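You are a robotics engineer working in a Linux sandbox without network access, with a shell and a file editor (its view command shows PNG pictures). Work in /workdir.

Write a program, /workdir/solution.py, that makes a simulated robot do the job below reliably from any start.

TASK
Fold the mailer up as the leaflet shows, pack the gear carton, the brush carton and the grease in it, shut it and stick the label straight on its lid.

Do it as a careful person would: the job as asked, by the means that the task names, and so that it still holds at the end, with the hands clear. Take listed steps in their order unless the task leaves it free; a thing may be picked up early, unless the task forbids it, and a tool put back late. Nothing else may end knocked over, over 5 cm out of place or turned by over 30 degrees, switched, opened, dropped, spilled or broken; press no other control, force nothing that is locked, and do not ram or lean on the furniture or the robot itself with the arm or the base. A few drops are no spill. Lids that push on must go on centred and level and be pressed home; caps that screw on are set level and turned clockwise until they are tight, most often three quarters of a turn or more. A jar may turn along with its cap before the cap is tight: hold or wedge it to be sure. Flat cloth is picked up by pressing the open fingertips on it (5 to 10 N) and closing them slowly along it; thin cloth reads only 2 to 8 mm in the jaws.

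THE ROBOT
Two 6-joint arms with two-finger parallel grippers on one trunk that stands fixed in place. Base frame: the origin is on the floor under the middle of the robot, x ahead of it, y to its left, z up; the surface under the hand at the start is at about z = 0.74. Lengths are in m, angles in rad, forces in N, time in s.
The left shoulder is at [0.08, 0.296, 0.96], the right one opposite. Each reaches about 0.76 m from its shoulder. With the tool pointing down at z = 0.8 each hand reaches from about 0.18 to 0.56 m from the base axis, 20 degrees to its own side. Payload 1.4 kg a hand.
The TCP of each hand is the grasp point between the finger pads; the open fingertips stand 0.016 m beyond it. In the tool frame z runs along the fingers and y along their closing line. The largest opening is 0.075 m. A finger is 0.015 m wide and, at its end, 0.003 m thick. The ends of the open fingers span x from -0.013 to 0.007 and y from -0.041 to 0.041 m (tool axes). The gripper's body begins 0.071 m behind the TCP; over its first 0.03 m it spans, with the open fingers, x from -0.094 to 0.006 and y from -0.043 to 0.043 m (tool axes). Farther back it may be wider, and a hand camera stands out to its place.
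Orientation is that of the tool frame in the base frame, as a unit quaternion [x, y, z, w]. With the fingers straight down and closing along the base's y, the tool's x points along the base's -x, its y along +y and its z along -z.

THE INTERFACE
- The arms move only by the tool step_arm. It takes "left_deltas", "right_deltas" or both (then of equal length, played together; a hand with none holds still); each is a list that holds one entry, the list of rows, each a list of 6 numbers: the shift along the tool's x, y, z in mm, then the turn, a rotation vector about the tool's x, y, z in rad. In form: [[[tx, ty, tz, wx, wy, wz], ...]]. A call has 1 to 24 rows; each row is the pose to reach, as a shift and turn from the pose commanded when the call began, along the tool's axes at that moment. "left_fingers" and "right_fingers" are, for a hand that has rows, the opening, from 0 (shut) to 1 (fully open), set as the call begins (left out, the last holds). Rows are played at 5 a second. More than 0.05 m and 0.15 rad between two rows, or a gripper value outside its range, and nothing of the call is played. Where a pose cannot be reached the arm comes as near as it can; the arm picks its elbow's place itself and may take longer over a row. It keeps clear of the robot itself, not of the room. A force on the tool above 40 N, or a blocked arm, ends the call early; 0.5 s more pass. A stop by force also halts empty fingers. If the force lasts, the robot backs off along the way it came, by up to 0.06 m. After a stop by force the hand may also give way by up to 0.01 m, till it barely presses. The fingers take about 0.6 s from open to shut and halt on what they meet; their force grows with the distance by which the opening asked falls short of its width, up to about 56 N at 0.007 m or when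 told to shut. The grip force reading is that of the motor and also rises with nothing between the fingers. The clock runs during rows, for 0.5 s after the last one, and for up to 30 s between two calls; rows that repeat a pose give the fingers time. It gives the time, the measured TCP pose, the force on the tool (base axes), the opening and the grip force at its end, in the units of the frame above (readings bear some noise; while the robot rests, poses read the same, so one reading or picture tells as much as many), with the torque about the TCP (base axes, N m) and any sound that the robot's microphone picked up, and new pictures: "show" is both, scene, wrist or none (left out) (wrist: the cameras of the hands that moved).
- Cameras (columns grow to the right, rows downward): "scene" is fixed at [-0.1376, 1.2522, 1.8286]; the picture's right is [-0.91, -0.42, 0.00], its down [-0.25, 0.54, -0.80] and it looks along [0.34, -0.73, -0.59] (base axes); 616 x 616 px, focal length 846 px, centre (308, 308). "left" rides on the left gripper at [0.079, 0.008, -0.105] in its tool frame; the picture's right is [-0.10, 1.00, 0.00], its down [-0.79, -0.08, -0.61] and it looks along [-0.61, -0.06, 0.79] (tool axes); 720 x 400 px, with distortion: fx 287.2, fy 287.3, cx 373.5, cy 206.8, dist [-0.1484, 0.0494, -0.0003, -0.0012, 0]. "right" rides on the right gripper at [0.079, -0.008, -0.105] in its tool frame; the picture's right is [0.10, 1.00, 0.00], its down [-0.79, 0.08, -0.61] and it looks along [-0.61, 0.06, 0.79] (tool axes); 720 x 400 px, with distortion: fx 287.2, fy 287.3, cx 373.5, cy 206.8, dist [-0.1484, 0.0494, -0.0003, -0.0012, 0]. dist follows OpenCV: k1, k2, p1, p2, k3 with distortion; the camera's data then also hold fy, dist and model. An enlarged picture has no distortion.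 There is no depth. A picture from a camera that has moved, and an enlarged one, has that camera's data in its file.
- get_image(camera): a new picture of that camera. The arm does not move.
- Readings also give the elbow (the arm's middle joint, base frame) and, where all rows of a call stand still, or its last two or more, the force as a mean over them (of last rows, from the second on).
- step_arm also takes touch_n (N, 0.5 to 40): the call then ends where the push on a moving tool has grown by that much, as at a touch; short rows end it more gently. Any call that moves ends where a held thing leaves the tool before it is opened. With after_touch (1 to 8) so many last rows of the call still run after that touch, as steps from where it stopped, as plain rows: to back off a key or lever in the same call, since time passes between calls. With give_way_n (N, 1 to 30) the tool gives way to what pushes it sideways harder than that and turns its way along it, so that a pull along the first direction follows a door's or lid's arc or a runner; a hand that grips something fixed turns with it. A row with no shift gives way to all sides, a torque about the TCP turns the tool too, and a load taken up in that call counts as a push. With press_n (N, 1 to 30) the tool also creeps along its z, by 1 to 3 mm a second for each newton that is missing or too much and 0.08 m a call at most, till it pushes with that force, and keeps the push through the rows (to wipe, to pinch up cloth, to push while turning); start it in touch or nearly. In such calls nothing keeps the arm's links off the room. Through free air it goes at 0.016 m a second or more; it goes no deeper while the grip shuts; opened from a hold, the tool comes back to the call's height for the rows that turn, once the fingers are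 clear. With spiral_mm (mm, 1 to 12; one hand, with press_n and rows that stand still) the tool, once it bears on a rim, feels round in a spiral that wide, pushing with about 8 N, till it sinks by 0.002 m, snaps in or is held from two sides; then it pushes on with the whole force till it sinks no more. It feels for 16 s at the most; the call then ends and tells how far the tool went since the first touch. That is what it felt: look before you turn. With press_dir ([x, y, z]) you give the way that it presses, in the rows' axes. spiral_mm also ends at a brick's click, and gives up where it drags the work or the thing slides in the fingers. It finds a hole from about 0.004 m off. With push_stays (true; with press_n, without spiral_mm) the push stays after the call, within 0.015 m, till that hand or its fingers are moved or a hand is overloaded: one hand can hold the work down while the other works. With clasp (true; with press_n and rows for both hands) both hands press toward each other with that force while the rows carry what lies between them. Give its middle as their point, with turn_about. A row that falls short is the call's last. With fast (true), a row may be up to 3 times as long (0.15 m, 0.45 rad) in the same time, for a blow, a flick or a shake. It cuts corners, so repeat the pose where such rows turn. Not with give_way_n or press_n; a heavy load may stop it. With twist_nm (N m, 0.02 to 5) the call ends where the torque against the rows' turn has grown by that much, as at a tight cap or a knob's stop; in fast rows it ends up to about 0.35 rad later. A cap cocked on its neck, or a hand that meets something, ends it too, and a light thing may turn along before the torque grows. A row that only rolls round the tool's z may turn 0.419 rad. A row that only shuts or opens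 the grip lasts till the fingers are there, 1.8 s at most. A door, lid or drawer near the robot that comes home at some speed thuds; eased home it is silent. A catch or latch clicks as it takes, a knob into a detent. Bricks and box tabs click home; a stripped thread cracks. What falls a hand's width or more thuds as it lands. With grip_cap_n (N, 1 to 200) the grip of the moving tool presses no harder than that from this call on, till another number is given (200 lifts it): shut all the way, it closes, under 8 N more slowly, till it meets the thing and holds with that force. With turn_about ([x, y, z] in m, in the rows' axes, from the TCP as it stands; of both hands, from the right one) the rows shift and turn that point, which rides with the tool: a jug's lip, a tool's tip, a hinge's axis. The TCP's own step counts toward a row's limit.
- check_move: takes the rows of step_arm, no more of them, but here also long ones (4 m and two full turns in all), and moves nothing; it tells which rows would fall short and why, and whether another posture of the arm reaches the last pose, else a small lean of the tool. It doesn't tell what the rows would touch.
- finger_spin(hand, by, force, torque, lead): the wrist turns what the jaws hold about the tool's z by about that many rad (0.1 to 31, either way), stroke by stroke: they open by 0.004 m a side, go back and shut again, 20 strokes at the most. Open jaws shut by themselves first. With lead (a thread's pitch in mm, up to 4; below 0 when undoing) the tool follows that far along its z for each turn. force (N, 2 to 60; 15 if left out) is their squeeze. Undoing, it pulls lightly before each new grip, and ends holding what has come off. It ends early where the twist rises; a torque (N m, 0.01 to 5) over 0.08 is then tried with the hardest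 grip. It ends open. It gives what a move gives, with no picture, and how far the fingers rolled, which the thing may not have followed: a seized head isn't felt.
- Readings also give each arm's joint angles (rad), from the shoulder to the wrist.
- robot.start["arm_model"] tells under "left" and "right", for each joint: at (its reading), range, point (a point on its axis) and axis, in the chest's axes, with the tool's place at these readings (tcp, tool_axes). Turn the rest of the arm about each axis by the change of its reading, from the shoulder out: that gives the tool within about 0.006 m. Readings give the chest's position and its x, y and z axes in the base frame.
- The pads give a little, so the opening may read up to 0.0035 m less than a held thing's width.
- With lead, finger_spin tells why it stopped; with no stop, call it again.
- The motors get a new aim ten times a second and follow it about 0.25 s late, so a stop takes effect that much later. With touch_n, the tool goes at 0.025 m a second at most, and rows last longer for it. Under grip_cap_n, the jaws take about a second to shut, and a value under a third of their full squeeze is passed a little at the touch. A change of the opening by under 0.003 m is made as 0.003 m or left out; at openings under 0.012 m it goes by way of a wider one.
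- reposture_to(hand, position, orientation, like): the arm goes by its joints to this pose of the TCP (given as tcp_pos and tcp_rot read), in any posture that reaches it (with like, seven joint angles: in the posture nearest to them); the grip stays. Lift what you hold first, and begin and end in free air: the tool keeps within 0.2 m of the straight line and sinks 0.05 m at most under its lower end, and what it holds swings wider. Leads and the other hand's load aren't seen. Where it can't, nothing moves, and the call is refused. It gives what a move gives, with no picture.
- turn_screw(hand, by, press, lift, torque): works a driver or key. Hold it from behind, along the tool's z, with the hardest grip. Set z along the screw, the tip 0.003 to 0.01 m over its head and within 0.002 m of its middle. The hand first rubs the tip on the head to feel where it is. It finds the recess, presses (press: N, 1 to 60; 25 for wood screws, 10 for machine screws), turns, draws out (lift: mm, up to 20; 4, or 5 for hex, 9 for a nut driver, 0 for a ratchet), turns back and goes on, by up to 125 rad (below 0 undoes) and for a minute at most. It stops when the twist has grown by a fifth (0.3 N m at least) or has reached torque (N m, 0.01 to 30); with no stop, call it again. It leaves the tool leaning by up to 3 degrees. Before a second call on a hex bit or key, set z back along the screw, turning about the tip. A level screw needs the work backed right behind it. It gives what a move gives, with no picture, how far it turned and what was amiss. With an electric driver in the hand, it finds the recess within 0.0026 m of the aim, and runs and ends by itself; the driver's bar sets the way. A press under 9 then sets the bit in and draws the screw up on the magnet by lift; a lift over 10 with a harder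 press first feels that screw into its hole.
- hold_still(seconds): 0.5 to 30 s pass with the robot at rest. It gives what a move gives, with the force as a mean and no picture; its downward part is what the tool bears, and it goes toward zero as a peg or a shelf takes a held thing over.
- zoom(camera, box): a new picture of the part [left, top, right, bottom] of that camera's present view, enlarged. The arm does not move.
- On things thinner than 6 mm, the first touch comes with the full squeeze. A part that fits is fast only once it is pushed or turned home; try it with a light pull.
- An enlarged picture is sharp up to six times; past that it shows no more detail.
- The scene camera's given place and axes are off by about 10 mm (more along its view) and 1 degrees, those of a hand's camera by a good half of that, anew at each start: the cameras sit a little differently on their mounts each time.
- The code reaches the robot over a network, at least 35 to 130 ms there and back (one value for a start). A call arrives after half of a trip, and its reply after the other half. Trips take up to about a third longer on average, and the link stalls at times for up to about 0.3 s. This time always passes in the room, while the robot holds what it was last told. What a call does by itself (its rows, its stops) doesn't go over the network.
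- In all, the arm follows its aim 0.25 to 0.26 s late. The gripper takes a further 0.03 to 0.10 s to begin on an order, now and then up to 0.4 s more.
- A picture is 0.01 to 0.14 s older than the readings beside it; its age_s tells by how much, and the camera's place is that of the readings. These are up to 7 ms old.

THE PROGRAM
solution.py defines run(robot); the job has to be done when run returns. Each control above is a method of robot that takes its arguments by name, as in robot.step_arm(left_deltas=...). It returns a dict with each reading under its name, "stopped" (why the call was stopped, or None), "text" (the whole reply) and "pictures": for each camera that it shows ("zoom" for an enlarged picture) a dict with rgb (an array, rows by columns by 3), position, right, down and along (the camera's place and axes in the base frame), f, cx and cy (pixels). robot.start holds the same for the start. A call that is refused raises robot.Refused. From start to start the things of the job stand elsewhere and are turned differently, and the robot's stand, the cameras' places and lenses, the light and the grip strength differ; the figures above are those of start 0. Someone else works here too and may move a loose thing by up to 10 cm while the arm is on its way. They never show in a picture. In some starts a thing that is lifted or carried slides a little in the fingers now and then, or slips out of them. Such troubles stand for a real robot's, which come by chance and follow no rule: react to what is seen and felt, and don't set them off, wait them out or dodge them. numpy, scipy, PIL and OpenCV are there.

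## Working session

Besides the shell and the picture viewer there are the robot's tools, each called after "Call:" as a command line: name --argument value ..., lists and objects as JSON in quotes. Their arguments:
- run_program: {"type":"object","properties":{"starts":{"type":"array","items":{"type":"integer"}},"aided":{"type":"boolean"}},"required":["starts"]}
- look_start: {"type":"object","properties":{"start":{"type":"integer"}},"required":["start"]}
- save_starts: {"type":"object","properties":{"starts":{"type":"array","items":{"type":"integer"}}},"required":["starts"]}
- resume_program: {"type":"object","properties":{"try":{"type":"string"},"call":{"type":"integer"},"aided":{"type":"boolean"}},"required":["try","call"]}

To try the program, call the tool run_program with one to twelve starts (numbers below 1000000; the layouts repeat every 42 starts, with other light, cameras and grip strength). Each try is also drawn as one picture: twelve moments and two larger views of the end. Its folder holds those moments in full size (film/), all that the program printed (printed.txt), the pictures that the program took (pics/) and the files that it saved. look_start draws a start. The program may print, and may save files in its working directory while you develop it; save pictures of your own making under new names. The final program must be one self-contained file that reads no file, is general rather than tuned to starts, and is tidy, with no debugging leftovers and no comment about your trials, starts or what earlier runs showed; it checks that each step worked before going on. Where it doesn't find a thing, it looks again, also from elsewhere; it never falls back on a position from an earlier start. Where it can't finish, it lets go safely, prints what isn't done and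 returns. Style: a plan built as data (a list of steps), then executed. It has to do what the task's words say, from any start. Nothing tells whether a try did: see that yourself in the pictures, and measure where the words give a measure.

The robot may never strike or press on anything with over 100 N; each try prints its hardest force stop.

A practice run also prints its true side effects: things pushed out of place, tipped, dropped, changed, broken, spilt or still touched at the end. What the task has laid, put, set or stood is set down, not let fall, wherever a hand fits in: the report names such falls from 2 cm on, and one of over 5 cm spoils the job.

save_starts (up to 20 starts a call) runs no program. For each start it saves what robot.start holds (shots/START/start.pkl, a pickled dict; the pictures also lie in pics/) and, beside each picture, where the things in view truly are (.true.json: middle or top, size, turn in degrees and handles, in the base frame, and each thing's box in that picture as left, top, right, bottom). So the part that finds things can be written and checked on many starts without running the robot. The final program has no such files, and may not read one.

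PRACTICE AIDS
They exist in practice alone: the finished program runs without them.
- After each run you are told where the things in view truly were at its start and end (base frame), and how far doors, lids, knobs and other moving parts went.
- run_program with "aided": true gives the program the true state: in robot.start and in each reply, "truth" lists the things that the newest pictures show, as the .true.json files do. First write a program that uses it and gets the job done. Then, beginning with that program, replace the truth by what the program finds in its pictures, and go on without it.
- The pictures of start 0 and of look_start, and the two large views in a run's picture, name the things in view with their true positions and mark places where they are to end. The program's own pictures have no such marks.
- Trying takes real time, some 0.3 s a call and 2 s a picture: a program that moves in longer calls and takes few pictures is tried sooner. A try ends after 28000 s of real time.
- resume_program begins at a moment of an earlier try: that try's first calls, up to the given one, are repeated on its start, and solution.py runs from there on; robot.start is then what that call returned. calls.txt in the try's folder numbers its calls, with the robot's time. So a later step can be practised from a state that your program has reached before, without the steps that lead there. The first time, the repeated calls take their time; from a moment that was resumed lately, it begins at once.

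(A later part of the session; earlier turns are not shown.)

Call:
run_program --starts '[0,1,2,3,4,5,6,8,9,10,12,25]' --aided true

```text
start 0: the program ran to its end; ended at 309 s after 166 calls; force stops 0; side effects: sp box is still touched; picture: runs/063_start0/film.png
truly, at the start (base frame, m): mailer middle [0.377, 0.004, 0.741], turned -104.0 degrees; gear carton middle [0.301, 0.287, 0.75], turned -97.0 degrees; mailer inside top [0.381, 0.003, 0.743], turned -104.0 degrees; brush carton middle [0.638, 0.302, 0.749], turned 142.0 degrees; grease middle [0.419, 0.329, 0.75], turned 54.0 degrees; label middle [0.46, -0.302, 0.815], turned -61.0 degrees; mailer right outer wall middle [0.347, -0.114, 0.741], turned to -0.0 degrees (shut 90.0, open 0.0); mailer right front ear middle [0.267, -0.086, 0.741], turned to -0.0 degrees (shut 90.0, open 0.0); mailer right wall top middle [0.339, -0.146, 0.741], turned to 0.0 degrees (shut 90.0, open 0.0); mailer right inner wall middle [0.331, -0.177, 0.741], turned to 0.0 degrees (shut 90.0, open 0.0); mailer left front ear middle [0.323, 0.136, 0.741], turned to -0.0 degrees (shut 90.0, open 0.0); mailer right back ear middle [0.43, -0.127, 0.741], turned to 0.0 degrees (shut 90.0, open 0.0); mailer front wall middle [0.294, 0.025, 0.741], turned to 0.0 degrees (shut 90.0, open 0.0); mailer left inner wall middle [0.423, 0.185, 0.741], turned to 0.0 degrees (shut 90.0, open 0.0); mailer left wall top middle [0.415, 0.155, 0.741], turned to 0.0 degrees (shut 90.0, open 0.0); mailer back wall middle [0.46, -0.017, 0.741], turned to -0.0 degrees (shut 90.0, open 0.0)
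truly, at the end (base frame, m): mailer middle [0.378, 0.004, 0.741], turned -104.0 degrees; gear carton middle [0.3, 0.378, 0.75], turned -158.0 degrees; mailer inside top [0.382, 0.003, 0.743], turned -104.0 degrees; brush carton middle [0.6, 0.363, 0.749], turned 114.0 degrees; grease middle [0.419, 0.329, 0.75], turned 54.0 degrees; mailer back wall middle [0.461, -0.018, 0.742], turned to 0.0 degrees (shut 90.0, open 0.0); mailer right outer wall middle [0.347, -0.115, 0.742], turned to 0.2 degrees (shut 90.0, open 0.0); mailer right back ear middle [0.431, -0.128, 0.742], turned to 0.0 degrees (shut 90.0, open 0.0); mailer front wall middle [0.295, 0.025, 0.742], turned to 1.2 degrees (shut 90.0, open 0.0); mailer right wall top middle [0.339, -0.146, 0.742], turned to -0.0 degrees (shut 90.0, open 0.0); mailer left outer wall middle [0.408, 0.122, 0.742], turned to 0.0 degrees (shut 90.0, open 0.0); mailer left front ear middle [0.325, 0.136, 0.742], turned to -0.0 degrees (shut 90.0, open 0.0); mailer right front ear middle [0.268, -0.087, 0.742], turned to 0.0 degrees (shut 90.0, open 0.0); mailer left wall top middle [0.416, 0.154, 0.742], turned to -0.0 degrees (shut 90.0, open 0.0); mailer lid middle [0.542, -0.038, 0.742], turned to -0.0 degrees (shut 90.0, open 0.0); mailer right inner wall middle [0.331, -0.177, 0.742], turned to -0.0 degrees (shut 90.0, open 0.0)
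truly, parts that move: mailer right outer wall turns from 90 (shut) to 0 (open) degrees: -0 at the start, -0 to 0.2 on the way, 0.2 at the end; mailer right front ear turns from 90 (shut) to 0 (open) degrees: -0 at the start, -0 to -0 on the way, 0 at the end; mailer right wall top turns from 90 (shut) to 0 (open) degrees: 0 at the start, 0 to 0 on the way, -0 at the end; mailer right inner wall turns from 90 (shut) to 0 (open) degrees: 0 at the start, 0 to 0 on the way, -0 at the end; mailer left front ear turns from 90 (shut) to 0 (open) degrees: -0 at the start, -0 to -0 on the way, -0 at the end; mailer right back ear turns from 90 (shut) to 0 (open) degrees: 0 at the start, 0 to 0 on the way, 0 at the end; mailer front wall turns from 90 (shut) to 0 (open) degrees: 0 at the start, 0 to 1.4 on the way, 1.2 at the end; mailer left inner wall turns from 90 (shut) to 0 (open) degrees: 0 at the start, 0 to 0 on the way, -0 at the end
Setback at 'raise the front wall': the card doesn't stay as it should
Setback at 'raise the front wall': the card doesn't stay as it should
Setback at 'raise the front wall': the card doesn't stay as it should

start 1: the program ran to its end; ended at 293 s after 142 calls; force stops 0; side effects: sp box is still touched; picture: runs/063_start1/film.png
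truly, at the start (base frame, m): mailer middle [0.366, -0.053, 0.741], turned -121.0 degrees; gear carton middle [0.502, 0.267, 0.75], turned 29.0 degrees; mailer inside top [0.37, -0.055, 0.743], turned -121.0 degrees; brush carton middle [0.294, 0.13, 0.749], turned -148.0 degrees; grease middle [0.346, 0.217, 0.75], turned -118.0 degrees; label middle [0.562, -0.386, 0.815], turned -77.0 degrees; mailer left front ear middle [0.353, 0.089, 0.741], turned to -0.0 degrees (shut 90.0, open 0.0); mailer left inner wall middle [0.462, 0.108, 0.741], turned to 0.0 degrees (shut 90.0, open 0.0); mailer left wall top middle [0.445, 0.08, 0.741], turned to 0.0 degrees (shut 90.0, open 0.0); mailer left outer wall middle [0.429, 0.053, 0.741], turned to -0.0 degrees (shut 90.0, open 0.0); mailer right outer wall middle [0.304, -0.158, 0.741], turned to -0.0 degrees (shut 90.0, open 0.0); mailer right front ear middle [0.235, -0.108, 0.741], turned to -0.0 degrees (shut 90.0, open 0.0); mailer right wall top middle [0.287, -0.186, 0.741], turned to 0.0 degrees (shut 90.0, open 0.0); mailer front wall middle [0.293, -0.009, 0.741], turned to 0.0 degrees (shut 90.0, open 0.0); mailer right back ear middle [0.38, -0.194, 0.741], turned to 0.0 degrees (shut 90.0, open 0.0); mailer right inner wall middle [0.271, -0.213, 0.741], turned to 0.0 degrees (shut 90.0, open 0.0)
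truly, at the end (base frame, m): mailer middle [0.368, -0.053, 0.741], turned -121.0 degrees; gear carton middle [0.502, 0.267, 0.75], turned 29.0 degrees; mailer inside top [0.372, -0.055, 0.743], turned -121.0 degrees; brush carton middle [0.294, 0.13, 0.749], turned -148.0 degrees; grease middle [0.346, 0.217, 0.75], turned -118.0 degrees; label middle [0.562, -0.386, 0.815], turned -77.0 degrees; mailer back wall middle [0.442, -0.097, 0.741], turned to 0.0 degrees (shut 90.0, open 0.0); mailer right outer wall middle [0.305, -0.158, 0.742], turned to 0.3 degrees (shut 90.0, open 0.0); mailer right back ear middle [0.381, -0.195, 0.742], turned to 0.1 degrees (shut 90.0, open 0.0); mailer front wall middle [0.295, -0.009, 0.742], turned to 0.7 degrees (shut 90.0, open 0.0); mailer right wall top middle [0.288, -0.185, 0.742], turned to -0.0 degrees (shut 90.0, open 0.0); mailer left front ear middle [0.356, 0.089, 0.742], turned to -0.0 degrees (shut 90.0, open 0.0); mailer right front ear middle [0.237, -0.107, 0.742], turned to 0.0 degrees (shut 90.0, open 0.0); mailer lid middle [0.513, -0.141, 0.742], turned to -0.0 degrees (shut 90.0, open 0.0); mailer right inner wall middle [0.272, -0.213, 0.742], turned to -0.0 degrees (shut 90.0, open 0.0); mailer right lid wing middle [0.46, -0.229, 0.742], turned to 0.0 degrees (shut 90.0, open 0.0)
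truly, parts that move: mailer left front ear turns from 90 (shut) to 0 (open) degrees: -0 at the start, -0 to -0 on the way, -0 at the end; mailer left inner wall turns from 90 (shut) to 0 (open) degrees: 0 at the start, 0 to 0 on the way, -0 at the end; mailer left wall top turns from 90 (shut) to 0 (open) degrees: 0 at the start, 0 to 0 on the way, -0 at the end; mailer left outer wall turns from 90 (shut) to 0 (open) degrees: -0 at the start, -0 to -0 on the way, 0 at the end; mailer right outer wall turns from 90 (shut) to 0 (open) degrees: -0 at the start, -0 to 0.4 on the way, 0.3 at the end; mailer right front ear turns from 90 (shut) to 0 (open) degrees: -0 at the start, -0 to -0 on the way, 0 at the end; mailer right wall top turns from 90 (shut) to 0 (open) degrees: 0 at the start, 0 to 0 on the way, -0 at the end; mailer front wall turns from 90 (shut) to 0 (open) degrees: 0 at the start, 0 to 1 on the way, 0.7 at the end
Setback at 'raise the front wall': the card doesn't stay as it should
Setback at 'raise the front wall': the card doesn't stay as it should
Setback at 'raise the front wall': the card doesn't stay as it should

start 2: the program ran to its end; ended at 294 s after 143 calls; force stops 0; side effects: sp box is still touched; picture: runs/063_start2/film.png
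truly, at the start (base frame, m): mailer middle [0.354, -0.139, 0.741], turned -124.0 degrees; gear carton middle [0.276, 0.179, 0.75], turned -32.0 degrees; mailer inside top [0.357, -0.141, 0.743], turned -124.0 degrees; brush carton middle [0.432, 0.213, 0.749], turned -96.0 degrees; grease middle [0.376, 0.137, 0.75], turned 58.0 degrees; label middle [0.272, -0.469, 0.815], turned -101.0 degrees; mailer right outer wall middle [0.285, -0.24, 0.741], turned to -0.0 degrees (shut 90.0, open 0.0); mailer right back ear middle [0.36, -0.281, 0.741], turned to 0.0 degrees (shut 90.0, open 0.0); mailer right wall top middle [0.267, -0.267, 0.741], turned to 0.0 degrees (shut 90.0, open 0.0); mailer left front ear middle [0.348, 0.004, 0.741], turned to -0.0 degrees (shut 90.0, open 0.0); mailer back wall middle [0.425, -0.186, 0.741], turned to -0.0 degrees (shut 90.0, open 0.0); mailer right inner wall middle [0.25, -0.294, 0.741], turned to 0.0 degrees (shut 90.0, open 0.0); mailer right front ear middle [0.22, -0.187, 0.741], turned to -0.0 degrees (shut 90.0, open 0.0); mailer front wall middle [0.283, -0.091, 0.741], turned to 0.0 degrees (shut 90.0, open 0.0); mailer right lid wing middle [0.438, -0.319, 0.741], turned to 0.0 degrees (shut 90.0, open 0.0); mailer lid middle [0.494, -0.233, 0.741], turned to -0.0 degrees (shut 90.0, open 0.0)
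truly, at the end (base frame, m): mailer middle [0.355, -0.14, 0.741], turned -124.0 degrees; gear carton middle [0.276, 0.179, 0.75], turned -32.0 degrees; mailer inside top [0.359, -0.142, 0.743], turned -124.0 degrees; brush carton middle [0.432, 0.213, 0.749], turned -96.0 degrees; grease middle [0.376, 0.137, 0.75], turned 58.0 degrees; label middle [0.272, -0.469, 0.815], turned -101.0 degrees; mailer back wall middle [0.426, -0.188, 0.742], turned to 0.0 degrees (shut 90.0, open 0.0); mailer right outer wall middle [0.286, -0.241, 0.742], turned to 0.2 degrees (shut 90.0, open 0.0); mailer right back ear middle [0.36, -0.282, 0.742], turned to 0.0 degrees (shut 90.0, open 0.0); mailer front wall middle [0.285, -0.092, 0.742], turned to 1.1 degrees (shut 90.0, open 0.0); mailer right wall top middle [0.268, -0.268, 0.742], turned to -0.0 degrees (shut 90.0, open 0.0); mailer left front ear middle [0.35, 0.003, 0.742], turned to -0.0 degrees (shut 90.0, open 0.0); mailer left outer wall middle [0.424, -0.038, 0.742], turned to 0.0 degrees (shut 90.0, open 0.0); mailer right front ear middle [0.221, -0.188, 0.742], turned to 0.0 degrees (shut 90.0, open 0.0); mailer left wall top middle [0.442, -0.012, 0.742], turned to -0.0 degrees (shut 90.0, open 0.0); mailer right inner wall middle [0.25, -0.294, 0.742], turned to -0.0 degrees (shut 90.0, open 0.0)
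truly, parts that move: mailer right outer wall turns from 90 (shut) to 0 (open) degrees: -0 at the start, -0 to 0.2 on the way, 0.2 at the end; mailer right back ear turns from 90 (shut) to 0 (open) degrees: 0 at the start, 0 to 0 on the way, 0 at the end; mailer right wall top turns from 90 (shut) to 0 (open) degrees: 0 at the start, 0 to 0 on the way, -0 at the end; mailer left front ear turns from 90 (shut) to 0 (open) degrees: -0 at the start, -0 to -0 on the way, -0 at the end; mailer back wall turns from 90 (shut) to 0 (open) degrees: -0 at the start, -0 to 0.1 on the way, 0 at the end; mailer right inner wall turns from 90 (shut) to 0 (open) degrees: 0 at the start, 0 to 0 on the way, -0 at the end; mailer right front ear turns from 90 (shut) to 0 (open) degrees: -0 at the start, -0 to -0 on the way, 0 at the end; mailer front wall turns from 90 (shut) to 0 (open) degrees: 0 at the start, 0 to 1.2 on the way, 1.1 at the end
Setback at 'raise the front wall': the card doesn't stay as it should
Setback at 'raise the front wall': the card doesn't stay as it should
Setback at 'raise the front wall': the card doesn't stay as it should

start 3: the program ran to its end; ended at 311 s after 129 calls; force stops 1, the hardest at 40 N; side effects: none; picture: runs/063_start3/film.png
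truly, at the start (base frame, m): mailer middle [0.406, -0.04, 0.741], turned 87.0 degrees; gear carton middle [0.536, 0.182, 0.75], turned -96.0 degrees; mailer inside top [0.402, -0.04, 0.743], turned 87.0 degrees; brush carton middle [0.283, 0.215, 0.749], turned -91.0 degrees; grease middle [0.363, 0.317, 0.75], turned -102.0 degrees; label middle [0.446, -0.388, 0.815], turned -53.0 degrees; mailer back wall middle [0.321, -0.035, 0.741], turned to -0.0 degrees (shut 90.0, open 0.0); mailer left back ear middle [0.315, -0.15, 0.741], turned to 0.0 degrees (shut 90.0, open 0.0); mailer lid middle [0.237, -0.03, 0.741], turned to -0.0 degrees (shut 90.0, open 0.0); mailer left lid wing middle [0.23, -0.133, 0.741], turned to 0.0 degrees (shut 90.0, open 0.0); mailer left outer wall middle [0.399, -0.162, 0.741], turned to -0.0 degrees (shut 90.0, open 0.0); mailer left wall top middle [0.397, -0.195, 0.741], turned to 0.0 degrees (shut 90.0, open 0.0); mailer right back ear middle [0.329, 0.08, 0.741], turned to 0.0 degrees (shut 90.0, open 0.0); mailer left inner wall middle [0.395, -0.226, 0.741], turned to 0.0 degrees (shut 90.0, open 0.0); mailer tuck flap middle [0.157, -0.026, 0.741], turned to -0.0 degrees (shut 90.0, open 0.0); mailer right lid wing middle [0.242, 0.073, 0.741], turned to 0.0 degrees (shut 90.0, open 0.0)
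truly, at the end (base frame, m): mailer middle [0.344, -0.031, 0.742], turned -129.0 degrees; gear carton middle [0.536, 0.182, 0.75], turned -96.0 degrees; mailer inside top [0.347, -0.034, 0.743], turned -129.0 degrees; brush carton middle [0.28, 0.397, 0.749], turned -135.0 degrees; grease middle [0.363, 0.317, 0.75], turned -102.0 degrees; label middle [0.446, -0.388, 0.815], turned -53.0 degrees; mailer front wall middle [0.278, 0.022, 0.742], turned to 0.7 degrees (shut 90.0, open 0.0); mailer back wall middle [0.411, -0.085, 0.742], turned to 0.1 degrees (shut 90.0, open 0.0); mailer right outer wall middle [0.267, -0.127, 0.742], turned to 0.3 degrees (shut 90.0, open 0.0); mailer left front ear middle [0.351, 0.111, 0.742], turned to 0.9 degrees (shut 90.0, open 0.0); mailer right back ear middle [0.338, -0.173, 0.742], turned to 1.1 degrees (shut 90.0, open 0.0); mailer right wall top middle [0.247, -0.152, 0.742], turned to 0.9 degrees (shut 90.0, open 0.0); mailer right front ear middle [0.207, -0.068, 0.742], turned to 0.1 degrees (shut 90.0, open 0.0); mailer lid middle [0.476, -0.138, 0.742], turned to -0.0 degrees (shut 90.0, open 0.0); mailer right inner wall middle [0.227, -0.177, 0.743], turned to 0.9 degrees (shut 90.0, open 0.0); mailer left outer wall middle [0.421, 0.064, 0.742], turned to 0.3 degrees (shut 90.0, open 0.0)
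truly, parts that move: mailer back wall turns from 90 (shut) to 0 (open) degrees: -0 at the start, -0.1 to 2.3 on the way, 0.1 at the end; mailer left back ear turns from 90 (shut) to 0 (open) degrees: 0 at the start, 0 to 1.3 on the way, 1.3 at the end; mailer lid turns from 90 (shut) to 0 (open) degrees: -0 at the start, -0 to 1.1 on the way, -0 at the end; mailer left lid wing turns from 90 (shut) to 0 (open) degrees: 0 at the start, 0 to 0.8 on the way, 0.8 at the end; mailer left outer wall turns from 90 (shut) to 0 (open) degrees: -0 at the start, -0 to 1.2 on the way, 0.3 at the end; mailer left wall top turns from 90 (shut) to 0 (open) degrees: 0 at the start, 0 to 0.3 on the way, 0.2 at the end; mailer right back ear turns from 90 (shut) to 0 (open) degrees: 0 at the start, 0 to 1.2 on the way, 1.1 at the end; mailer left inner wall turns from 90 (shut) to 0 (open) degrees: 0 at the start, 0 to 0.1 on the way, 0.1 at the end
Setback at 'raise the front wall': stopped in row 10 (left hand): the held thing left the tool; the commanded pose is no
Setback at 'raise the front wall': the card doesn't stay as it should
Setback at 'raise the front wall': stopped in row 8 (right hand): the force on the tool passed its limit at 40 N (the re

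start 4: the program ran to its end; ended at 277 s after 144 calls; force stops 0; side effects: sp box is still touched; picture: runs/063_start4/film.png
truly, at the start (base frame, m): mailer middle [0.416, 0.016, 0.741], turned -72.0 degrees; gear carton middle [0.557, 0.276, 0.75], turned 141.0 degrees; mailer inside top [0.42, 0.017, 0.743], turned -72.0 degrees; brush carton middle [0.581, 0.367, 0.749], turned -48.0 degrees; grease middle [0.452, 0.273, 0.75], turned 166.0 degrees; label middle [0.575, -0.308, 0.815], turned -72.0 degrees; mailer front wall middle [0.335, -0.011, 0.741], turned to 0.0 degrees (shut 90.0, open 0.0); mailer right front ear middle [0.372, -0.12, 0.741], turned to -0.0 degrees (shut 90.0, open 0.0); mailer left front ear middle [0.301, 0.099, 0.741], turned to -0.0 degrees (shut 90.0, open 0.0); mailer right outer wall middle [0.455, -0.101, 0.741], turned to -0.0 degrees (shut 90.0, open 0.0); mailer right wall top middle [0.465, -0.132, 0.741], turned to 0.0 degrees (shut 90.0, open 0.0); mailer left outer wall middle [0.378, 0.132, 0.741], turned to -0.0 degrees (shut 90.0, open 0.0); mailer right inner wall middle [0.475, -0.162, 0.741], turned to 0.0 degrees (shut 90.0, open 0.0); mailer left wall top middle [0.368, 0.163, 0.741], turned to 0.0 degrees (shut 90.0, open 0.0); mailer back wall middle [0.498, 0.042, 0.741], turned to -0.0 degrees (shut 90.0, open 0.0); mailer right back ear middle [0.532, -0.067, 0.741], turned to 0.0 degrees (shut 90.0, open 0.0)
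truly, at the end (base frame, m): mailer middle [0.417, 0.016, 0.741], turned -72.0 degrees; gear carton middle [0.557, 0.276, 0.75], turned 141.0 degrees; mailer inside top [0.421, 0.017, 0.743], turned -72.0 degrees; brush carton middle [0.581, 0.367, 0.749], turned -48.0 degrees; grease middle [0.452, 0.273, 0.75], turned 166.0 degrees; label middle [0.575, -0.308, 0.815], turned -72.0 degrees; mailer back wall middle [0.499, 0.042, 0.742], turned to 0.0 degrees (shut 90.0, open 0.0); mailer right outer wall middle [0.455, -0.101, 0.742], turned to 0.1 degrees (shut 90.0, open 0.0); mailer right back ear middle [0.533, -0.067, 0.742], turned to 0.0 degrees (shut 90.0, open 0.0); mailer front wall middle [0.336, -0.01, 0.742], turned to 1.2 degrees (shut 90.0, open 0.0); mailer right wall top middle [0.465, -0.131, 0.742], turned to -0.0 degrees (shut 90.0, open 0.0); mailer left front ear middle [0.302, 0.099, 0.742], turned to -0.0 degrees (shut 90.0, open 0.0); mailer right front ear middle [0.372, -0.119, 0.742], turned to -0.0 degrees (shut 90.0, open 0.0); mailer lid middle [0.579, 0.068, 0.742], turned to -0.0 degrees (shut 90.0, open 0.0); mailer right inner wall middle [0.475, -0.162, 0.742], turned to -0.0 degrees (shut 90.0, open 0.0); mailer right lid wing middle [0.611, -0.03, 0.742], turned to -0.0 degrees (shut 90.0, open 0.0)
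truly, parts that move: mailer front wall turns from 90 (shut) to 0 (open) degrees: 0 at the start, 0 to 1.3 on the way, 1.2 at the end; mailer right front ear turns from 90 (shut) to 0 (open) degrees: -0 at the start, -0 to -0 on the way, -0 at the end; mailer left front ear turns from 90 (shut) to 0 (open) degrees: -0 at the start, -0 to -0 on the way, -0 at the end; mailer right outer wall turns from 90 (shut) to 0 (open) degrees: -0 at the start, -0 to 0.1 on the way, 0.1 at the end; mailer right wall top turns from 90 (shut) to 0 (open) degrees: 0 at the start, 0 to 0 on the way, -0 at the end; mailer left outer wall turns from 90 (shut) to 0 (open) degrees: -0 at the start, -0 to -0 on the way, 0 at the end; mailer right inner wall turns from 90 (shut) to 0 (open) degrees: 0 at the start, 0 to 0 on the way, -0 at the end; mailer left wall top turns from 90 (shut) to 0 (open) degrees: 0 at the start, 0 to 0 on the way, -0 at the end
Setback at 'raise the front wall': the card doesn't stay as it should
Setback at 'raise the front wall': the card doesn't stay as it should
Setback at 'raise the front wall': the card doesn't stay as it should

start 5: the program ran to its end; ended at 297 s after 154 calls; force stops 0; side effects: sp box is still touched; picture: runs/063_start5/film.png
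truly, at the start (base frame, m): mailer middle [0.382, 0.046, 0.741], turned -105.0 degrees; gear carton middle [0.514, 0.321, 0.75], turned -114.0 degrees; mailer inside top [0.386, 0.045, 0.743], turned -105.0 degrees; brush carton middle [0.27, 0.199, 0.749], turned -119.0 degrees; grease middle [0.575, 0.216, 0.75], turned 85.0 degrees; label middle [0.358, -0.338, 0.815], turned -75.0 degrees; mailer left front ear middle [0.331, 0.179, 0.741], turned to -0.0 degrees (shut 90.0, open 0.0); mailer right front ear middle [0.27, -0.042, 0.741], turned to -0.0 degrees (shut 90.0, open 0.0); mailer right wall top middle [0.341, -0.103, 0.741], turned to 0.0 degrees (shut 90.0, open 0.0); mailer right outer wall middle [0.349, -0.072, 0.741], turned to -0.0 degrees (shut 90.0, open 0.0); mailer right inner wall middle [0.332, -0.134, 0.741], turned to 0.0 degrees (shut 90.0, open 0.0); mailer left wall top middle [0.423, 0.195, 0.741], turned to 0.0 degrees (shut 90.0, open 0.0); mailer left inner wall middle [0.432, 0.226, 0.741], turned to 0.0 degrees (shut 90.0, open 0.0); mailer left outer wall middle [0.415, 0.164, 0.741], turned to -0.0 degrees (shut 90.0, open 0.0); mailer front wall middle [0.3, 0.068, 0.741], turned to 0.0 degrees (shut 90.0, open 0.0); mailer right back ear middle [0.432, -0.087, 0.741], turned to 0.0 degrees (shut 90.0, open 0.0)
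truly, at the end (base frame, m): mailer middle [0.384, 0.045, 0.741], turned -106.0 degrees; gear carton middle [0.514, 0.321, 0.75], turned -114.0 degrees; mailer inside top [0.388, 0.044, 0.743], turned -106.0 degrees; brush carton middle [0.3, 0.427, 0.749], turned -158.0 degrees; grease middle [0.575, 0.216, 0.75], turned 85.0 degrees; label middle [0.358, -0.338, 0.815], turned -75.0 degrees; mailer back wall middle [0.466, 0.022, 0.742], turned to 0.0 degrees (shut 90.0, open 0.0); mailer right outer wall middle [0.35, -0.073, 0.742], turned to 0.2 degrees (shut 90.0, open 0.0); mailer right back ear middle [0.434, -0.088, 0.742], turned to 0.0 degrees (shut 90.0, open 0.0); mailer front wall middle [0.302, 0.068, 0.742], turned to 0.8 degrees (shut 90.0, open 0.0); mailer right wall top middle [0.342, -0.104, 0.742], turned to -0.0 degrees (shut 90.0, open 0.0); mailer left front ear middle [0.334, 0.179, 0.742], turned to -0.0 degrees (shut 90.0, open 0.0); mailer right front ear middle [0.272, -0.042, 0.742], turned to 0.0 degrees (shut 90.0, open 0.0); mailer lid middle [0.547, -0.001, 0.742], turned to -0.0 degrees (shut 90.0, open 0.0); mailer right inner wall middle [0.333, -0.134, 0.742], turned to -0.0 degrees (shut 90.0, open 0.0); mailer left outer wall middle [0.417, 0.163, 0.742], turned to 0.0 degrees (shut 90.0, open 0.0)
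truly, parts that move: mailer left front ear turns from 90 (shut) to 0 (open) degrees: -0 at the start, -0 to -0 on the way, -0 at the end; mailer right front ear turns from 90 (shut) to 0 (open) degrees: -0 at the start, -0 to -0 on the way, 0 at the end; mailer right wall top turns from 90 (shut) to 0 (open) degrees: 0 at the start, 0 to 0 on the way, -0 at the end; mailer right outer wall turns from 90 (shut) to 0 (open) degrees: -0 at the start, -0 to 0.3 on the way, 0.2 at the end; mailer right inner wall turns from 90 (shut) to 0 (open) degrees: 0 at the start, 0 to 0 on the way, -0 at the end; mailer left wall top turns from 90 (shut) to 0 (open) degrees: 0 at the start, 0 to 0 on the way, -0 at the end; mailer left inner wall turns from 90 (shut) to 0 (open) degrees: 0 at the start, 0 to 0 on the way, -0 at the end; mailer left outer wall turns from 90 (shut) to 0 (open) degrees: -0 at the start, -0 to -0 on the way, 0 at the end
Setback at 'raise the front wall': the card doesn't stay as it should
Setback at 'raise the front wall': the card doesn't stay as it should
Setback at 'raise the front wall': the card doesn't stay as it should

start 6: the program ran to its end; ended at 332 s after 166 calls; force stops 0; side effects: sp box is still touched; picture: runs/063_start6/film.png
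truly, at the start (base frame, m): mailer middle [0.343, -0.04, 0.741], turned -86.0 degrees; gear carton middle [0.408, 0.315, 0.75], turned 31.0 degrees; mailer inside top [0.347, -0.039, 0.743], turned -86.0 degrees; brush carton middle [0.279, 0.391, 0.749], turned -180.0 degrees; grease middle [0.435, 0.224, 0.75], turned 161.0 degrees; label middle [0.499, -0.346, 0.815], turned -109.0 degrees; mailer front wall middle [0.258, -0.046, 0.741], turned to 0.0 degrees (shut 90.0, open 0.0); mailer right front ear middle [0.268, -0.16, 0.741], turned to -0.0 degrees (shut 90.0, open 0.0); mailer left front ear middle [0.251, 0.069, 0.741], turned to -0.0 degrees (shut 90.0, open 0.0); mailer right outer wall middle [0.352, -0.162, 0.741], turned to -0.0 degrees (shut 90.0, open 0.0); mailer left inner wall middle [0.33, 0.147, 0.741], turned to 0.0 degrees (shut 90.0, open 0.0); mailer left outer wall middle [0.334, 0.083, 0.741], turned to -0.0 degrees (shut 90.0, open 0.0); mailer left wall top middle [0.332, 0.115, 0.741], turned to 0.0 degrees (shut 90.0, open 0.0); mailer right wall top middle [0.355, -0.194, 0.741], turned to 0.0 degrees (shut 90.0, open 0.0); mailer back wall middle [0.429, -0.033, 0.741], turned to -0.0 degrees (shut 90.0, open 0.0); mailer right inner wall middle [0.357, -0.226, 0.741], turned to 0.0 degrees (shut 90.0, open 0.0)
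truly, at the end (base frame, m): mailer middle [0.364, -0.08, 0.741], turned -62.0 degrees; gear carton middle [0.408, 0.315, 0.75], turned 31.0 degrees; mailer inside top [0.367, -0.078, 0.743], turned -62.0 degrees; brush carton middle [0.279, 0.391, 0.749], turned -180.0 degrees; grease middle [0.435, 0.224, 0.75], turned 161.0 degrees; label middle [0.499, -0.346, 0.815], turned -109.0 degrees; mailer back wall middle [0.44, -0.04, 0.742], turned to 0.0 degrees (shut 90.0, open 0.0); mailer left outer wall middle [0.307, 0.029, 0.742], turned to 0.7 degrees (shut 90.0, open 0.0); mailer left back ear middle [0.385, 0.061, 0.742], turned to 0.9 degrees (shut 90.0, open 0.0); mailer right outer wall middle [0.421, -0.188, 0.742], turned to 0.1 degrees (shut 90.0, open 0.0); mailer left wall top middle [0.292, 0.057, 0.742], turned to -0.0 degrees (shut 90.0, open 0.0); mailer front wall middle [0.288, -0.12, 0.742], turned to 1.0 degrees (shut 90.0, open 0.0); mailer right wall top middle [0.436, -0.217, 0.742], turned to -0.0 degrees (shut 90.0, open 0.0); mailer right front ear middle [0.343, -0.221, 0.742], turned to -0.0 degrees (shut 90.0, open 0.0); mailer right back ear middle [0.492, -0.142, 0.742], turned to 0.2 degrees (shut 90.0, open 0.0); mailer left front ear middle [0.236, -0.017, 0.742], turned to 0.0 degrees (shut 90.0, open 0.0)
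truly, parts that move: mailer front wall turns from 90 (shut) to 0 (open) degrees: 0 at the start, 0 to 1.1 on the way, 1 at the end; mailer right front ear turns from 90 (shut) to 0 (open) degrees: -0 at the start, -0 to -0 on the way, -0 at the end; mailer left front ear turns from 90 (shut) to 0 (open) degrees: -0 at the start, -0 to -0 on the way, 0 at the end; mailer right outer wall turns from 90 (shut) to 0 (open) degrees: -0 at the start, -0 to 0.2 on the way, 0.1 at the end; mailer left inner wall turns from 90 (shut) to 0 (open) degrees: 0 at the start, 0 to 0 on the way, -0 at the end; mailer left outer wall turns from 90 (shut) to 0 (open) degrees: -0 at the start, -0 to 0.8 on the way, 0.7 at the end; mailer left wall top turns from 90 (shut) to 0 (open) degrees: 0 at the start, 0 to 0 on the way, -0 at the end; mailer right wall top turns from 90 (shut) to 0 (open) degrees: 0 at the start, 0 to 0 on the way, -0 at the end
Setback at 'raise the front wall': the card doesn't stay as it should
Setback at 'raise the front wall': the card doesn't stay as it should
Setback at 'raise the front wall': the card doesn't stay as it should

start 8: the program ran to its end; ended at 284 s after 142 calls; force stops 0; side effects: sp box is still touched; picture: runs/063_start8/film.png
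truly, at the start (base frame, m): mailer middle [0.343, 0.009, 0.741], turned -129.0 degrees; gear carton middle [0.368, 0.25, 0.75], turned 89.0 degrees; mailer inside top [0.346, 0.007, 0.743], turned -129.0 degrees; brush carton middle [0.494, 0.326, 0.749], turned 68.0 degrees; grease middle [0.581, 0.165, 0.75], turned -65.0 degrees; label middle [0.426, -0.34, 0.815], turned -115.0 degrees; mailer right outer wall middle [0.266, -0.086, 0.741], turned to -0.0 degrees (shut 90.0, open 0.0); mailer right wall top middle [0.245, -0.111, 0.741], turned to 0.0 degrees (shut 90.0, open 0.0); mailer right front ear middle [0.205, -0.027, 0.741], turned to -0.0 degrees (shut 90.0, open 0.0); mailer right inner wall middle [0.225, -0.135, 0.741], turned to 0.0 degrees (shut 90.0, open 0.0); mailer right back ear middle [0.336, -0.133, 0.741], turned to 0.0 degrees (shut 90.0, open 0.0); mailer front wall middle [0.277, 0.063, 0.741], turned to 0.0 degrees (shut 90.0, open 0.0); mailer back wall middle [0.409, -0.045, 0.741], turned to -0.0 degrees (shut 90.0, open 0.0); mailer right lid wing middle [0.41, -0.179, 0.741], turned to 0.0 degrees (shut 90.0, open 0.0); mailer lid middle [0.474, -0.098, 0.741], turned to -0.0 degrees (shut 90.0, open 0.0); mailer left outer wall middle [0.421, 0.104, 0.741], turned to -0.0 degrees (shut 90.0, open 0.0)
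truly, at the end (base frame, m): mailer middle [0.344, 0.007, 0.741], turned -130.0 degrees; gear carton middle [0.368, 0.25, 0.75], turned 89.0 degrees; mailer inside top [0.347, 0.005, 0.743], turned -130.0 degrees; brush carton middle [0.494, 0.326, 0.749], turned 68.0 degrees; grease middle [0.581, 0.165, 0.75], turned -65.0 degrees; label middle [0.426, -0.34, 0.815], turned -115.0 degrees; mailer back wall middle [0.41, -0.048, 0.742], turned to 0.0 degrees (shut 90.0, open 0.0); mailer right outer wall middle [0.266, -0.087, 0.742], turned to 0.4 degrees (shut 90.0, open 0.0); mailer right back ear middle [0.335, -0.135, 0.742], turned to 0.0 degrees (shut 90.0, open 0.0); mailer front wall middle [0.279, 0.062, 0.742], turned to 1.1 degrees (shut 90.0, open 0.0); mailer right wall top middle [0.245, -0.112, 0.742], turned to -0.0 degrees (shut 90.0, open 0.0); mailer right front ear middle [0.206, -0.027, 0.742], turned to 0.0 degrees (shut 90.0, open 0.0); mailer left wall top middle [0.444, 0.126, 0.742], turned to -0.0 degrees (shut 90.0, open 0.0); mailer left outer wall middle [0.423, 0.101, 0.742], turned to 0.1 degrees (shut 90.0, open 0.0); mailer lid middle [0.474, -0.101, 0.742], turned to -0.0 degrees (shut 90.0, open 0.0); mailer left inner wall middle [0.464, 0.15, 0.742], turned to -0.0 degrees (shut 90.0, open 0.0)
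truly, parts that move: mailer right outer wall turns from 90 (shut) to 0 (open) degrees: -0 at the start, -0 to 0.5 on the way, 0.4 at the end; mailer right wall top turns from 90 (shut) to 0 (open) degrees: 0 at the start, 0 to 0 on the way, -0 at the end; mailer right front ear turns from 90 (shut) to 0 (open) degrees: -0 at the start, -0 to -0 on the way, 0 at the end; mailer right inner wall turns from 90 (shut) to 0 (open) degrees: 0 at the start, 0 to 0 on the way, -0 at the end; mailer right back ear turns from 90 (shut) to 0 (open) degrees: 0 at the start, 0 to 0 on the way, 0 at the end; mailer front wall turns from 90 (shut) to 0 (open) degrees: 0 at the start, 0 to 1.2 on the way, 1.1 at the end; mailer back wall turns from 90 (shut) to 0 (open) degrees: -0 at the start, -0 to 0.1 on the way, 0 at the end; mailer right lid wing turns from 90 (shut) to 0 (open) degrees: 0 at the start, 0 to 0 on the way, 0 at the end
Setback at 'raise the front wall': the card doesn't stay as it should
Setback at 'raise the front wall': the card doesn't stay as it should
Setback at 'raise the front wall': the card doesn't stay as it should

start 9: the program ran to its end; ended at 394 s after 194 calls; force stops 0; side effects: sp box is still touched; picture: runs/063_start9/film.png
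truly, at the start (base frame, m): mailer middle [0.49, 0.01, 0.741], turned 11.0 degrees; gear carton middle [0.45, 0.402, 0.75], turned -156.0 degrees; mailer inside top [0.49, 0.013, 0.743], turned 11.0 degrees; brush carton middle [0.66, 0.168, 0.749], turned 99.0 degrees; grease middle [0.64, 0.275, 0.75], turned -152.0 degrees; label middle [0.589, -0.29, 0.815], turned -121.0 degrees; mailer left inner wall middle [0.307, -0.027, 0.741], turned to -0.0 degrees (shut 90.0, open 0.0); mailer left lid wing middle [0.356, 0.157, 0.741], turned to 0.0 degrees (shut 90.0, open 0.0); mailer left wall top middle [0.338, -0.02, 0.741], turned to -0.0 degrees (shut 90.0, open 0.0); mailer left outer wall middle [0.37, -0.014, 0.741], turned to -0.0 degrees (shut 90.0, open 0.0); mailer tuck flap middle [0.442, 0.254, 0.741], turned to -0.0 degrees (shut 90.0, open 0.0); mailer left front ear middle [0.394, -0.095, 0.741], turned to -0.0 degrees (shut 90.0, open 0.0); mailer lid middle [0.458, 0.176, 0.741], turned to -0.0 degrees (shut 90.0, open 0.0); mailer left back ear middle [0.361, 0.07, 0.741], turned to 0.0 degrees (shut 90.0, open 0.0); mailer back wall middle [0.474, 0.094, 0.741], turned to -0.0 degrees (shut 90.0, open 0.0); mailer front wall middle [0.507, -0.074, 0.741], turned to 0.0 degrees (shut 90.0, open 0.0)
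truly, at the end (base frame, m): mailer middle [0.409, -0.032, 0.741], turned -64.0 degrees; gear carton middle [0.45, 0.402, 0.75], turned -156.0 degrees; mailer inside top [0.413, -0.03, 0.743], turned -64.0 degrees; brush carton middle [0.55, 0.352, 0.749], turned 23.0 degrees; grease middle [0.6, 0.456, 0.75], turned -169.0 degrees; label middle [0.589, -0.29, 0.815], turned -121.0 degrees; mailer back wall middle [0.486, 0.006, 0.742], turned to 0.0 degrees (shut 90.0, open 0.0); mailer left outer wall middle [0.355, 0.078, 0.742], turned to 0.7 degrees (shut 90.0, open 0.0); mailer left back ear middle [0.434, 0.108, 0.742], turned to 0.4 degrees (shut 90.0, open 0.0); mailer front wall middle [0.333, -0.07, 0.742], turned to 0.7 degrees (shut 90.0, open 0.0); mailer left wall top middle [0.341, 0.107, 0.742], turned to -0.0 degrees (shut 90.0, open 0.0); mailer right outer wall middle [0.464, -0.142, 0.742], turned to 0.0 degrees (shut 90.0, open 0.0); mailer left front ear middle [0.283, 0.034, 0.742], turned to 0.2 degrees (shut 90.0, open 0.0); mailer lid middle [0.561, 0.043, 0.742], turned to -0.0 degrees (shut 90.0, open 0.0); mailer right front ear middle [0.385, -0.172, 0.742], turned to 0.1 degrees (shut 90.0, open 0.0); mailer left inner wall middle [0.327, 0.136, 0.743], turned to -0.0 degrees (shut 90.0, open 0.0)
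truly, parts that move: mailer left inner wall turns from 90 (shut) to 0 (open) degrees: -0 at the start, -0 to -0 on the way, -0 at the end; mailer left lid wing turns from 90 (shut) to 0 (open) degrees: 0 at the start, 0 to 0.2 on the way, 0.1 at the end; mailer left wall top turns from 90 (shut) to 0 (open) degrees: -0 at the start, -0 to -0 on the way, -0 at the end; mailer left outer wall turns from 90 (shut) to 0 (open) degrees: -0 at the start, -0 to 0.9 on the way, 0.7 at the end; mailer tuck flap turns from 90 (shut) to 0 (open) degrees: -0 at the start, -0 to -0 on the way, -0 at the end; mailer left front ear turns from 90 (shut) to 0 (open) degrees: -0 at the start, -0 to 0.3 on the way, 0.2 at the end; mailer lid turns from 90 (shut) to 0 (open) degrees: -0 at the start, -0 to 0.5 on the way, -0 at the end; mailer left back ear turns from 90 (shut) to 0 (open) degrees: 0 at the start, 0 to 0.5 on the way, 0.4 at the end
Setback at 'raise the front wall': the card doesn't stay as it should
Setback at 'raise the front wall': the card doesn't stay as it should
Setback at 'raise the front wall': the card doesn't stay as it should

start 10: the program ran to its end; ended at 106 s after 52 calls; force stops 0; side effects: none; picture: runs/063_start10/film.png
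truly, at the start (base frame, m): mailer middle [0.421, 0.023, 0.741], turned -83.0 degrees; gear carton middle [0.543, 0.34, 0.75], turned 31.0 degrees; mailer inside top [0.425, 0.023, 0.743], turned -83.0 degrees; brush carton middle [0.395, 0.428, 0.749], turned 164.0 degrees; grease middle [0.582, 0.444, 0.75], turned -130.0 degrees; label middle [0.605, -0.299, 0.815], turned -108.0 degrees; mailer front wall middle [0.337, 0.012, 0.741], turned to 0.0 degrees (shut 90.0, open 0.0); mailer right front ear middle [0.352, -0.102, 0.741], turned to -0.0 degrees (shut 90.0, open 0.0); mailer left front ear middle [0.323, 0.126, 0.741], turned to -0.0 degrees (shut 90.0, open 0.0); mailer right outer wall middle [0.437, -0.099, 0.741], turned to -0.0 degrees (shut 90.0, open 0.0); mailer right wall top middle [0.441, -0.131, 0.741], turned to 0.0 degrees (shut 90.0, open 0.0); mailer right inner wall middle [0.445, -0.162, 0.741], turned to 0.0 degrees (shut 90.0, open 0.0); mailer left outer wall middle [0.406, 0.144, 0.741], turned to -0.0 degrees (shut 90.0, open 0.0); mailer left wall top middle [0.401, 0.176, 0.741], turned to 0.0 degrees (shut 90.0, open 0.0); mailer back wall middle [0.506, 0.034, 0.741], turned to -0.0 degrees (shut 90.0, open 0.0); mailer right back ear middle [0.519, -0.081, 0.741], turned to 0.0 degrees (shut 90.0, open 0.0)
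truly, at the end (base frame, m): mailer middle [0.421, 0.023, 0.741], turned -83.0 degrees; gear carton middle [0.543, 0.34, 0.75], turned 31.0 degrees; mailer inside top [0.425, 0.023, 0.743], turned -83.0 degrees; brush carton middle [0.395, 0.428, 0.749], turned 164.0 degrees; grease middle [0.582, 0.444, 0.75], turned -130.0 degrees; label middle [0.605, -0.299, 0.815], turned -108.0 degrees; mailer back wall middle [0.506, 0.034, 0.741], turned to -0.0 degrees (shut 90.0, open 0.0); mailer lid middle [0.589, 0.044, 0.741], turned to -0.0 degrees (shut 90.0, open 0.0); mailer left back ear middle [0.49, 0.147, 0.741], turned to 0.0 degrees (shut 90.0, open 0.0); mailer right back ear middle [0.519, -0.081, 0.741], turned to 0.0 degrees (shut 90.0, open 0.0); mailer left lid wing middle [0.577, 0.147, 0.741], turned to 0.0 degrees (shut 90.0, open 0.0); mailer left outer wall middle [0.406, 0.144, 0.741], turned to -0.0 degrees (shut 90.0, open 0.0); mailer right lid wing middle [0.603, -0.058, 0.741], turned to 0.0 degrees (shut 90.0, open 0.0); mailer right outer wall middle [0.437, -0.099, 0.741], turned to -0.0 degrees (shut 90.0, open 0.0); mailer front wall middle [0.337, 0.012, 0.741], turned to 0.0 degrees (shut 90.0, open 0.0); mailer left wall top middle [0.401, 0.176, 0.741], turned to 0.0 degrees (shut 90.0, open 0.0)
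truly, parts that move: mailer front wall turns from 90 (shut) to 0 (open) degrees: 0 at the start, 0 to 0 on the way, 0 at the end; mailer right front ear turns from 90 (shut) to 0 (open) degrees: -0 at the start, -0 to -0 on the way, -0 at the end; mailer left front ear turns from 90 (shut) to 0 (open) degrees: -0 at the start, -0 to -0 on the way, -0 at the end; mailer right outer wall turns from 90 (shut) to 0 (open) degrees: -0 at the start, -0 to -0 on the way, -0 at the end; mailer right wall top turns from 90 (shut) to 0 (open) degrees: 0 at the start, 0 to 0 on the way, 0 at the end; mailer right inner wall turns from 90 (shut) to 0 (open) degrees: 0 at the start, 0 to 0 on the way, 0 at the end; mailer left outer wall turns from 90 (shut) to 0 (open) degrees: -0 at the start, -0 to -0 on the way, -0 at the end; mailer left wall top turns from 90 (shut) to 0 (open) degrees: 0 at the start, 0 to 0 on the way, 0 at the end
Stopped because the right hand can't reach [0.55 0.01 0.83]. Not done: the whole job.

start 12: the program ran to its end; ended at 350 s after 167 calls; force stops 0; side effects: sp box is still touched; picture: runs/063_start12/film.png
truly, at the start (base frame, m): mailer middle [0.395, 0.023, 0.741], turned -72.0 degrees; gear carton middle [0.568, 0.323, 0.75], turned 46.0 degrees; mailer inside top [0.399, 0.024, 0.743], turned -72.0 degrees; brush carton middle [0.341, 0.334, 0.749], turned 81.0 degrees; grease middle [0.418, 0.253, 0.75], turned -78.0 degrees; label middle [0.464, -0.299, 0.815], turned -105.0 degrees; mailer left inner wall middle [0.338, 0.201, 0.741], turned to 0.0 degrees (shut 90.0, open 0.0); mailer left wall top middle [0.348, 0.17, 0.741], turned to 0.0 degrees (shut 90.0, open 0.0); mailer left outer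 wall middle [0.358, 0.14, 0.741], turned to -0.0 degrees (shut 90.0, open 0.0); mailer left front ear middle [0.28, 0.107, 0.741], turned to -0.0 degrees (shut 90.0, open 0.0); mailer left back ear middle [0.44, 0.158, 0.741], turned to 0.0 degrees (shut 90.0, open 0.0); label feeder middle [0.505, -0.31, 0.777], turned -105.0 degrees; mailer left lid wing middle [0.526, 0.173, 0.741], turned to 0.0 degrees (shut 90.0, open 0.0); mailer front wall middle [0.314, -0.003, 0.741], turned to 0.0 degrees (shut 90.0, open 0.0); mailer back wall middle [0.476, 0.049, 0.741], turned to -0.0 degrees (shut 90.0, open 0.0); mailer right inner wall middle [0.451, -0.155, 0.741], turned to 0.0 degrees (shut 90.0, open 0.0)
truly, at the end (base frame, m): mailer middle [0.394, 0.003, 0.741], turned -57.0 degrees; gear carton middle [0.568, 0.323, 0.75], turned 46.0 degrees; mailer inside top [0.397, 0.005, 0.743], turned -57.0 degrees; brush carton middle [0.341, 0.334, 0.749], turned 81.0 degrees; grease middle [0.418, 0.253, 0.75], turned -78.0 degrees; label middle [0.464, -0.299, 0.815], turned -105.0 degrees; mailer back wall middle [0.466, 0.05, 0.741], turned to 0.0 degrees (shut 90.0, open 0.0); mailer left outer wall middle [0.327, 0.105, 0.742], turned to 0.9 degrees (shut 90.0, open 0.0); mailer left back ear middle [0.401, 0.145, 0.742], turned to 0.3 degrees (shut 90.0, open 0.0); mailer front wall middle [0.323, -0.044, 0.742], turned to 1.1 degrees (shut 90.0, open 0.0); mailer left wall top middle [0.309, 0.132, 0.742], turned to -0.1 degrees (shut 90.0, open 0.0); mailer left front ear middle [0.261, 0.053, 0.742], turned to -0.0 degrees (shut 90.0, open 0.0); mailer lid middle [0.536, 0.097, 0.742], turned to -0.0 degrees (shut 90.0, open 0.0); mailer left inner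 wall middle [0.291, 0.159, 0.743], turned to -0.0 degrees (shut 90.0, open 0.0); mailer left lid wing middle [0.479, 0.183, 0.742], turned to 0.1 degrees (shut 90.0, open 0.0); mailer right back ear middle [0.528, -0.046, 0.742], turned to 0.4 degrees (shut 90.0, open 0.0)
truly, parts that move: mailer left inner wall turns from 90 (shut) to 0 (open) degrees: 0 at the start, 0 to 0 on the way, -0 at the end; mailer left wall top turns from 90 (shut) to 0 (open) degrees: 0 at the start, -0.1 to 0 on the way, -0.1 at the end; mailer left outer wall turns from 90 (shut) to 0 (open) degrees: -0 at the start, -0 to 0.9 on the way, 0.9 at the end; mailer left front ear turns from 90 (shut) to 0 (open) degrees: -0 at the start, -0 to -0 on the way, -0 at the end; mailer left back ear turns from 90 (shut) to 0 (open) degrees: 0 at the start, 0 to 0.3 on the way, 0.3 at the end; mailer left lid wing turns from 90 (shut) to 0 (open) degrees: 0 at the start, 0 to 0.2 on the way, 0.1 at the end; mailer front wall turns from 90 (shut) to 0 (open) degrees: 0 at the start, 0 to 1.2 on the way, 1.1 at the end; mailer back wall turns from 90 (shut) to 0 (open) degrees: -0 at the start, -0 to 0.5 on the way, 0 at the end
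Setback at 'raise the front wall': the card doesn't stay as it should
Setback at 'raise the front wall': the card doesn't stay as it should
Setback at 'raise the front wall': the card doesn't stay as it should

start 25: the program ran to its end; ended at 288 s after 142 calls; force stops 0; side effects: sp box is still touched; picture: runs/063_start25/film.png
truly, at the start (base frame, m): mailer middle [0.378, 0.029, 0.741], turned -98.0 degrees; gear carton middle [0.332, 0.429, 0.75], turned 99.0 degrees; mailer inside top [0.382, 0.028, 0.743], turned -98.0 degrees; brush carton middle [0.478, 0.304, 0.749], turned 145.0 degrees; grease middle [0.57, 0.261, 0.75], turned 3.0 degrees; label middle [0.486, -0.283, 0.815], turned -114.0 degrees; label feeder middle [0.525, -0.3, 0.777], turned -114.0 degrees; mailer right inner wall middle [0.351, -0.156, 0.741], turned to 0.0 degrees (shut 90.0, open 0.0); mailer right wall top middle [0.356, -0.124, 0.741], turned to 0.0 degrees (shut 90.0, open 0.0); mailer right outer wall middle [0.361, -0.092, 0.741], turned to -0.0 degrees (shut 90.0, open 0.0); mailer right front ear middle [0.278, -0.072, 0.741], turned to -0.0 degrees (shut 90.0, open 0.0); mailer right back ear middle [0.445, -0.097, 0.741], turned to 0.0 degrees (shut 90.0, open 0.0); mailer left inner wall middle [0.405, 0.214, 0.741], turned to 0.0 degrees (shut 90.0, open 0.0); mailer right lid wing middle [0.532, -0.098, 0.741], turned to 0.0 degrees (shut 90.0, open 0.0)
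truly, at the end (base frame, m): mailer middle [0.38, 0.029, 0.741], turned -99.0 degrees; gear carton middle [0.332, 0.429, 0.75], turned 99.0 degrees; mailer inside top [0.384, 0.029, 0.743], turned -99.0 degrees; brush carton middle [0.478, 0.304, 0.749], turned 145.0 degrees; grease middle [0.57, 0.261, 0.75], turned 3.0 degrees; label middle [0.486, -0.283, 0.815], turned -114.0 degrees; mailer back wall middle [0.465, 0.017, 0.741], turned to 0.0 degrees (shut 90.0, open 0.0); mailer right outer wall middle [0.362, -0.092, 0.742], turned to 0.1 degrees (shut 90.0, open 0.0); mailer right back ear middle [0.446, -0.097, 0.742], turned to 0.0 degrees (shut 90.0, open 0.0); mailer front wall middle [0.296, 0.042, 0.742], turned to 0.7 degrees (shut 90.0, open 0.0); mailer right wall top middle [0.357, -0.124, 0.742], turned to -0.0 degrees (shut 90.0, open 0.0); mailer right front ear middle [0.28, -0.072, 0.742], turned to 0.0 degrees (shut 90.0, open 0.0); mailer lid middle [0.547, 0.004, 0.742], turned to -0.0 degrees (shut 90.0, open 0.0); mailer right inner wall middle [0.352, -0.155, 0.742], turned to -0.0 degrees (shut 90.0, open 0.0); mailer right lid wing middle [0.533, -0.098, 0.742], turned to 0.0 degrees (shut 90.0, open 0.0); mailer left outer wall middle [0.398, 0.151, 0.742], turned to 0.0 degrees (shut 90.0, open 0.0)
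truly, parts that move: mailer right inner wall turns from 90 (shut) to 0 (open) degrees: 0 at the start, 0 to 0 on the way, -0 at the end; mailer right wall top turns from 90 (shut) to 0 (open) degrees: 0 at the start, 0 to 0 on the way, -0 at the end; mailer right outer wall turns from 90 (shut) to 0 (open) degrees: -0 at the start, -0 to 0.1 on the way, 0.1 at the end; mailer right front ear turns from 90 (shut) to 0 (open) degrees: -0 at the start, -0 to -0 on the way, 0 at the end; mailer right back ear turns from 90 (shut) to 0 (open) degrees: 0 at the start, 0 to 0 on the way, 0 at the end; mailer left inner wall turns from 90 (shut) to 0 (open) degrees: 0 at the start, 0 to 0 on the way, -0 at the end; mailer right lid wing turns from 90 (shut) to 0 (open) degrees: 0 at the start, 0 to 0 on the way, 0 at the end; mailer back wall turns from 90 (shut) to 0 (open) degrees: -0 at the start, -0 to 0.1 on the way, 0 at the end
Setback at 'raise the front wall': the card doesn't stay as it should
Setback at 'raise the front wall': the card doesn't stay as it should
Setback at 'raise the front wall': the card doesn't stay as it should
```

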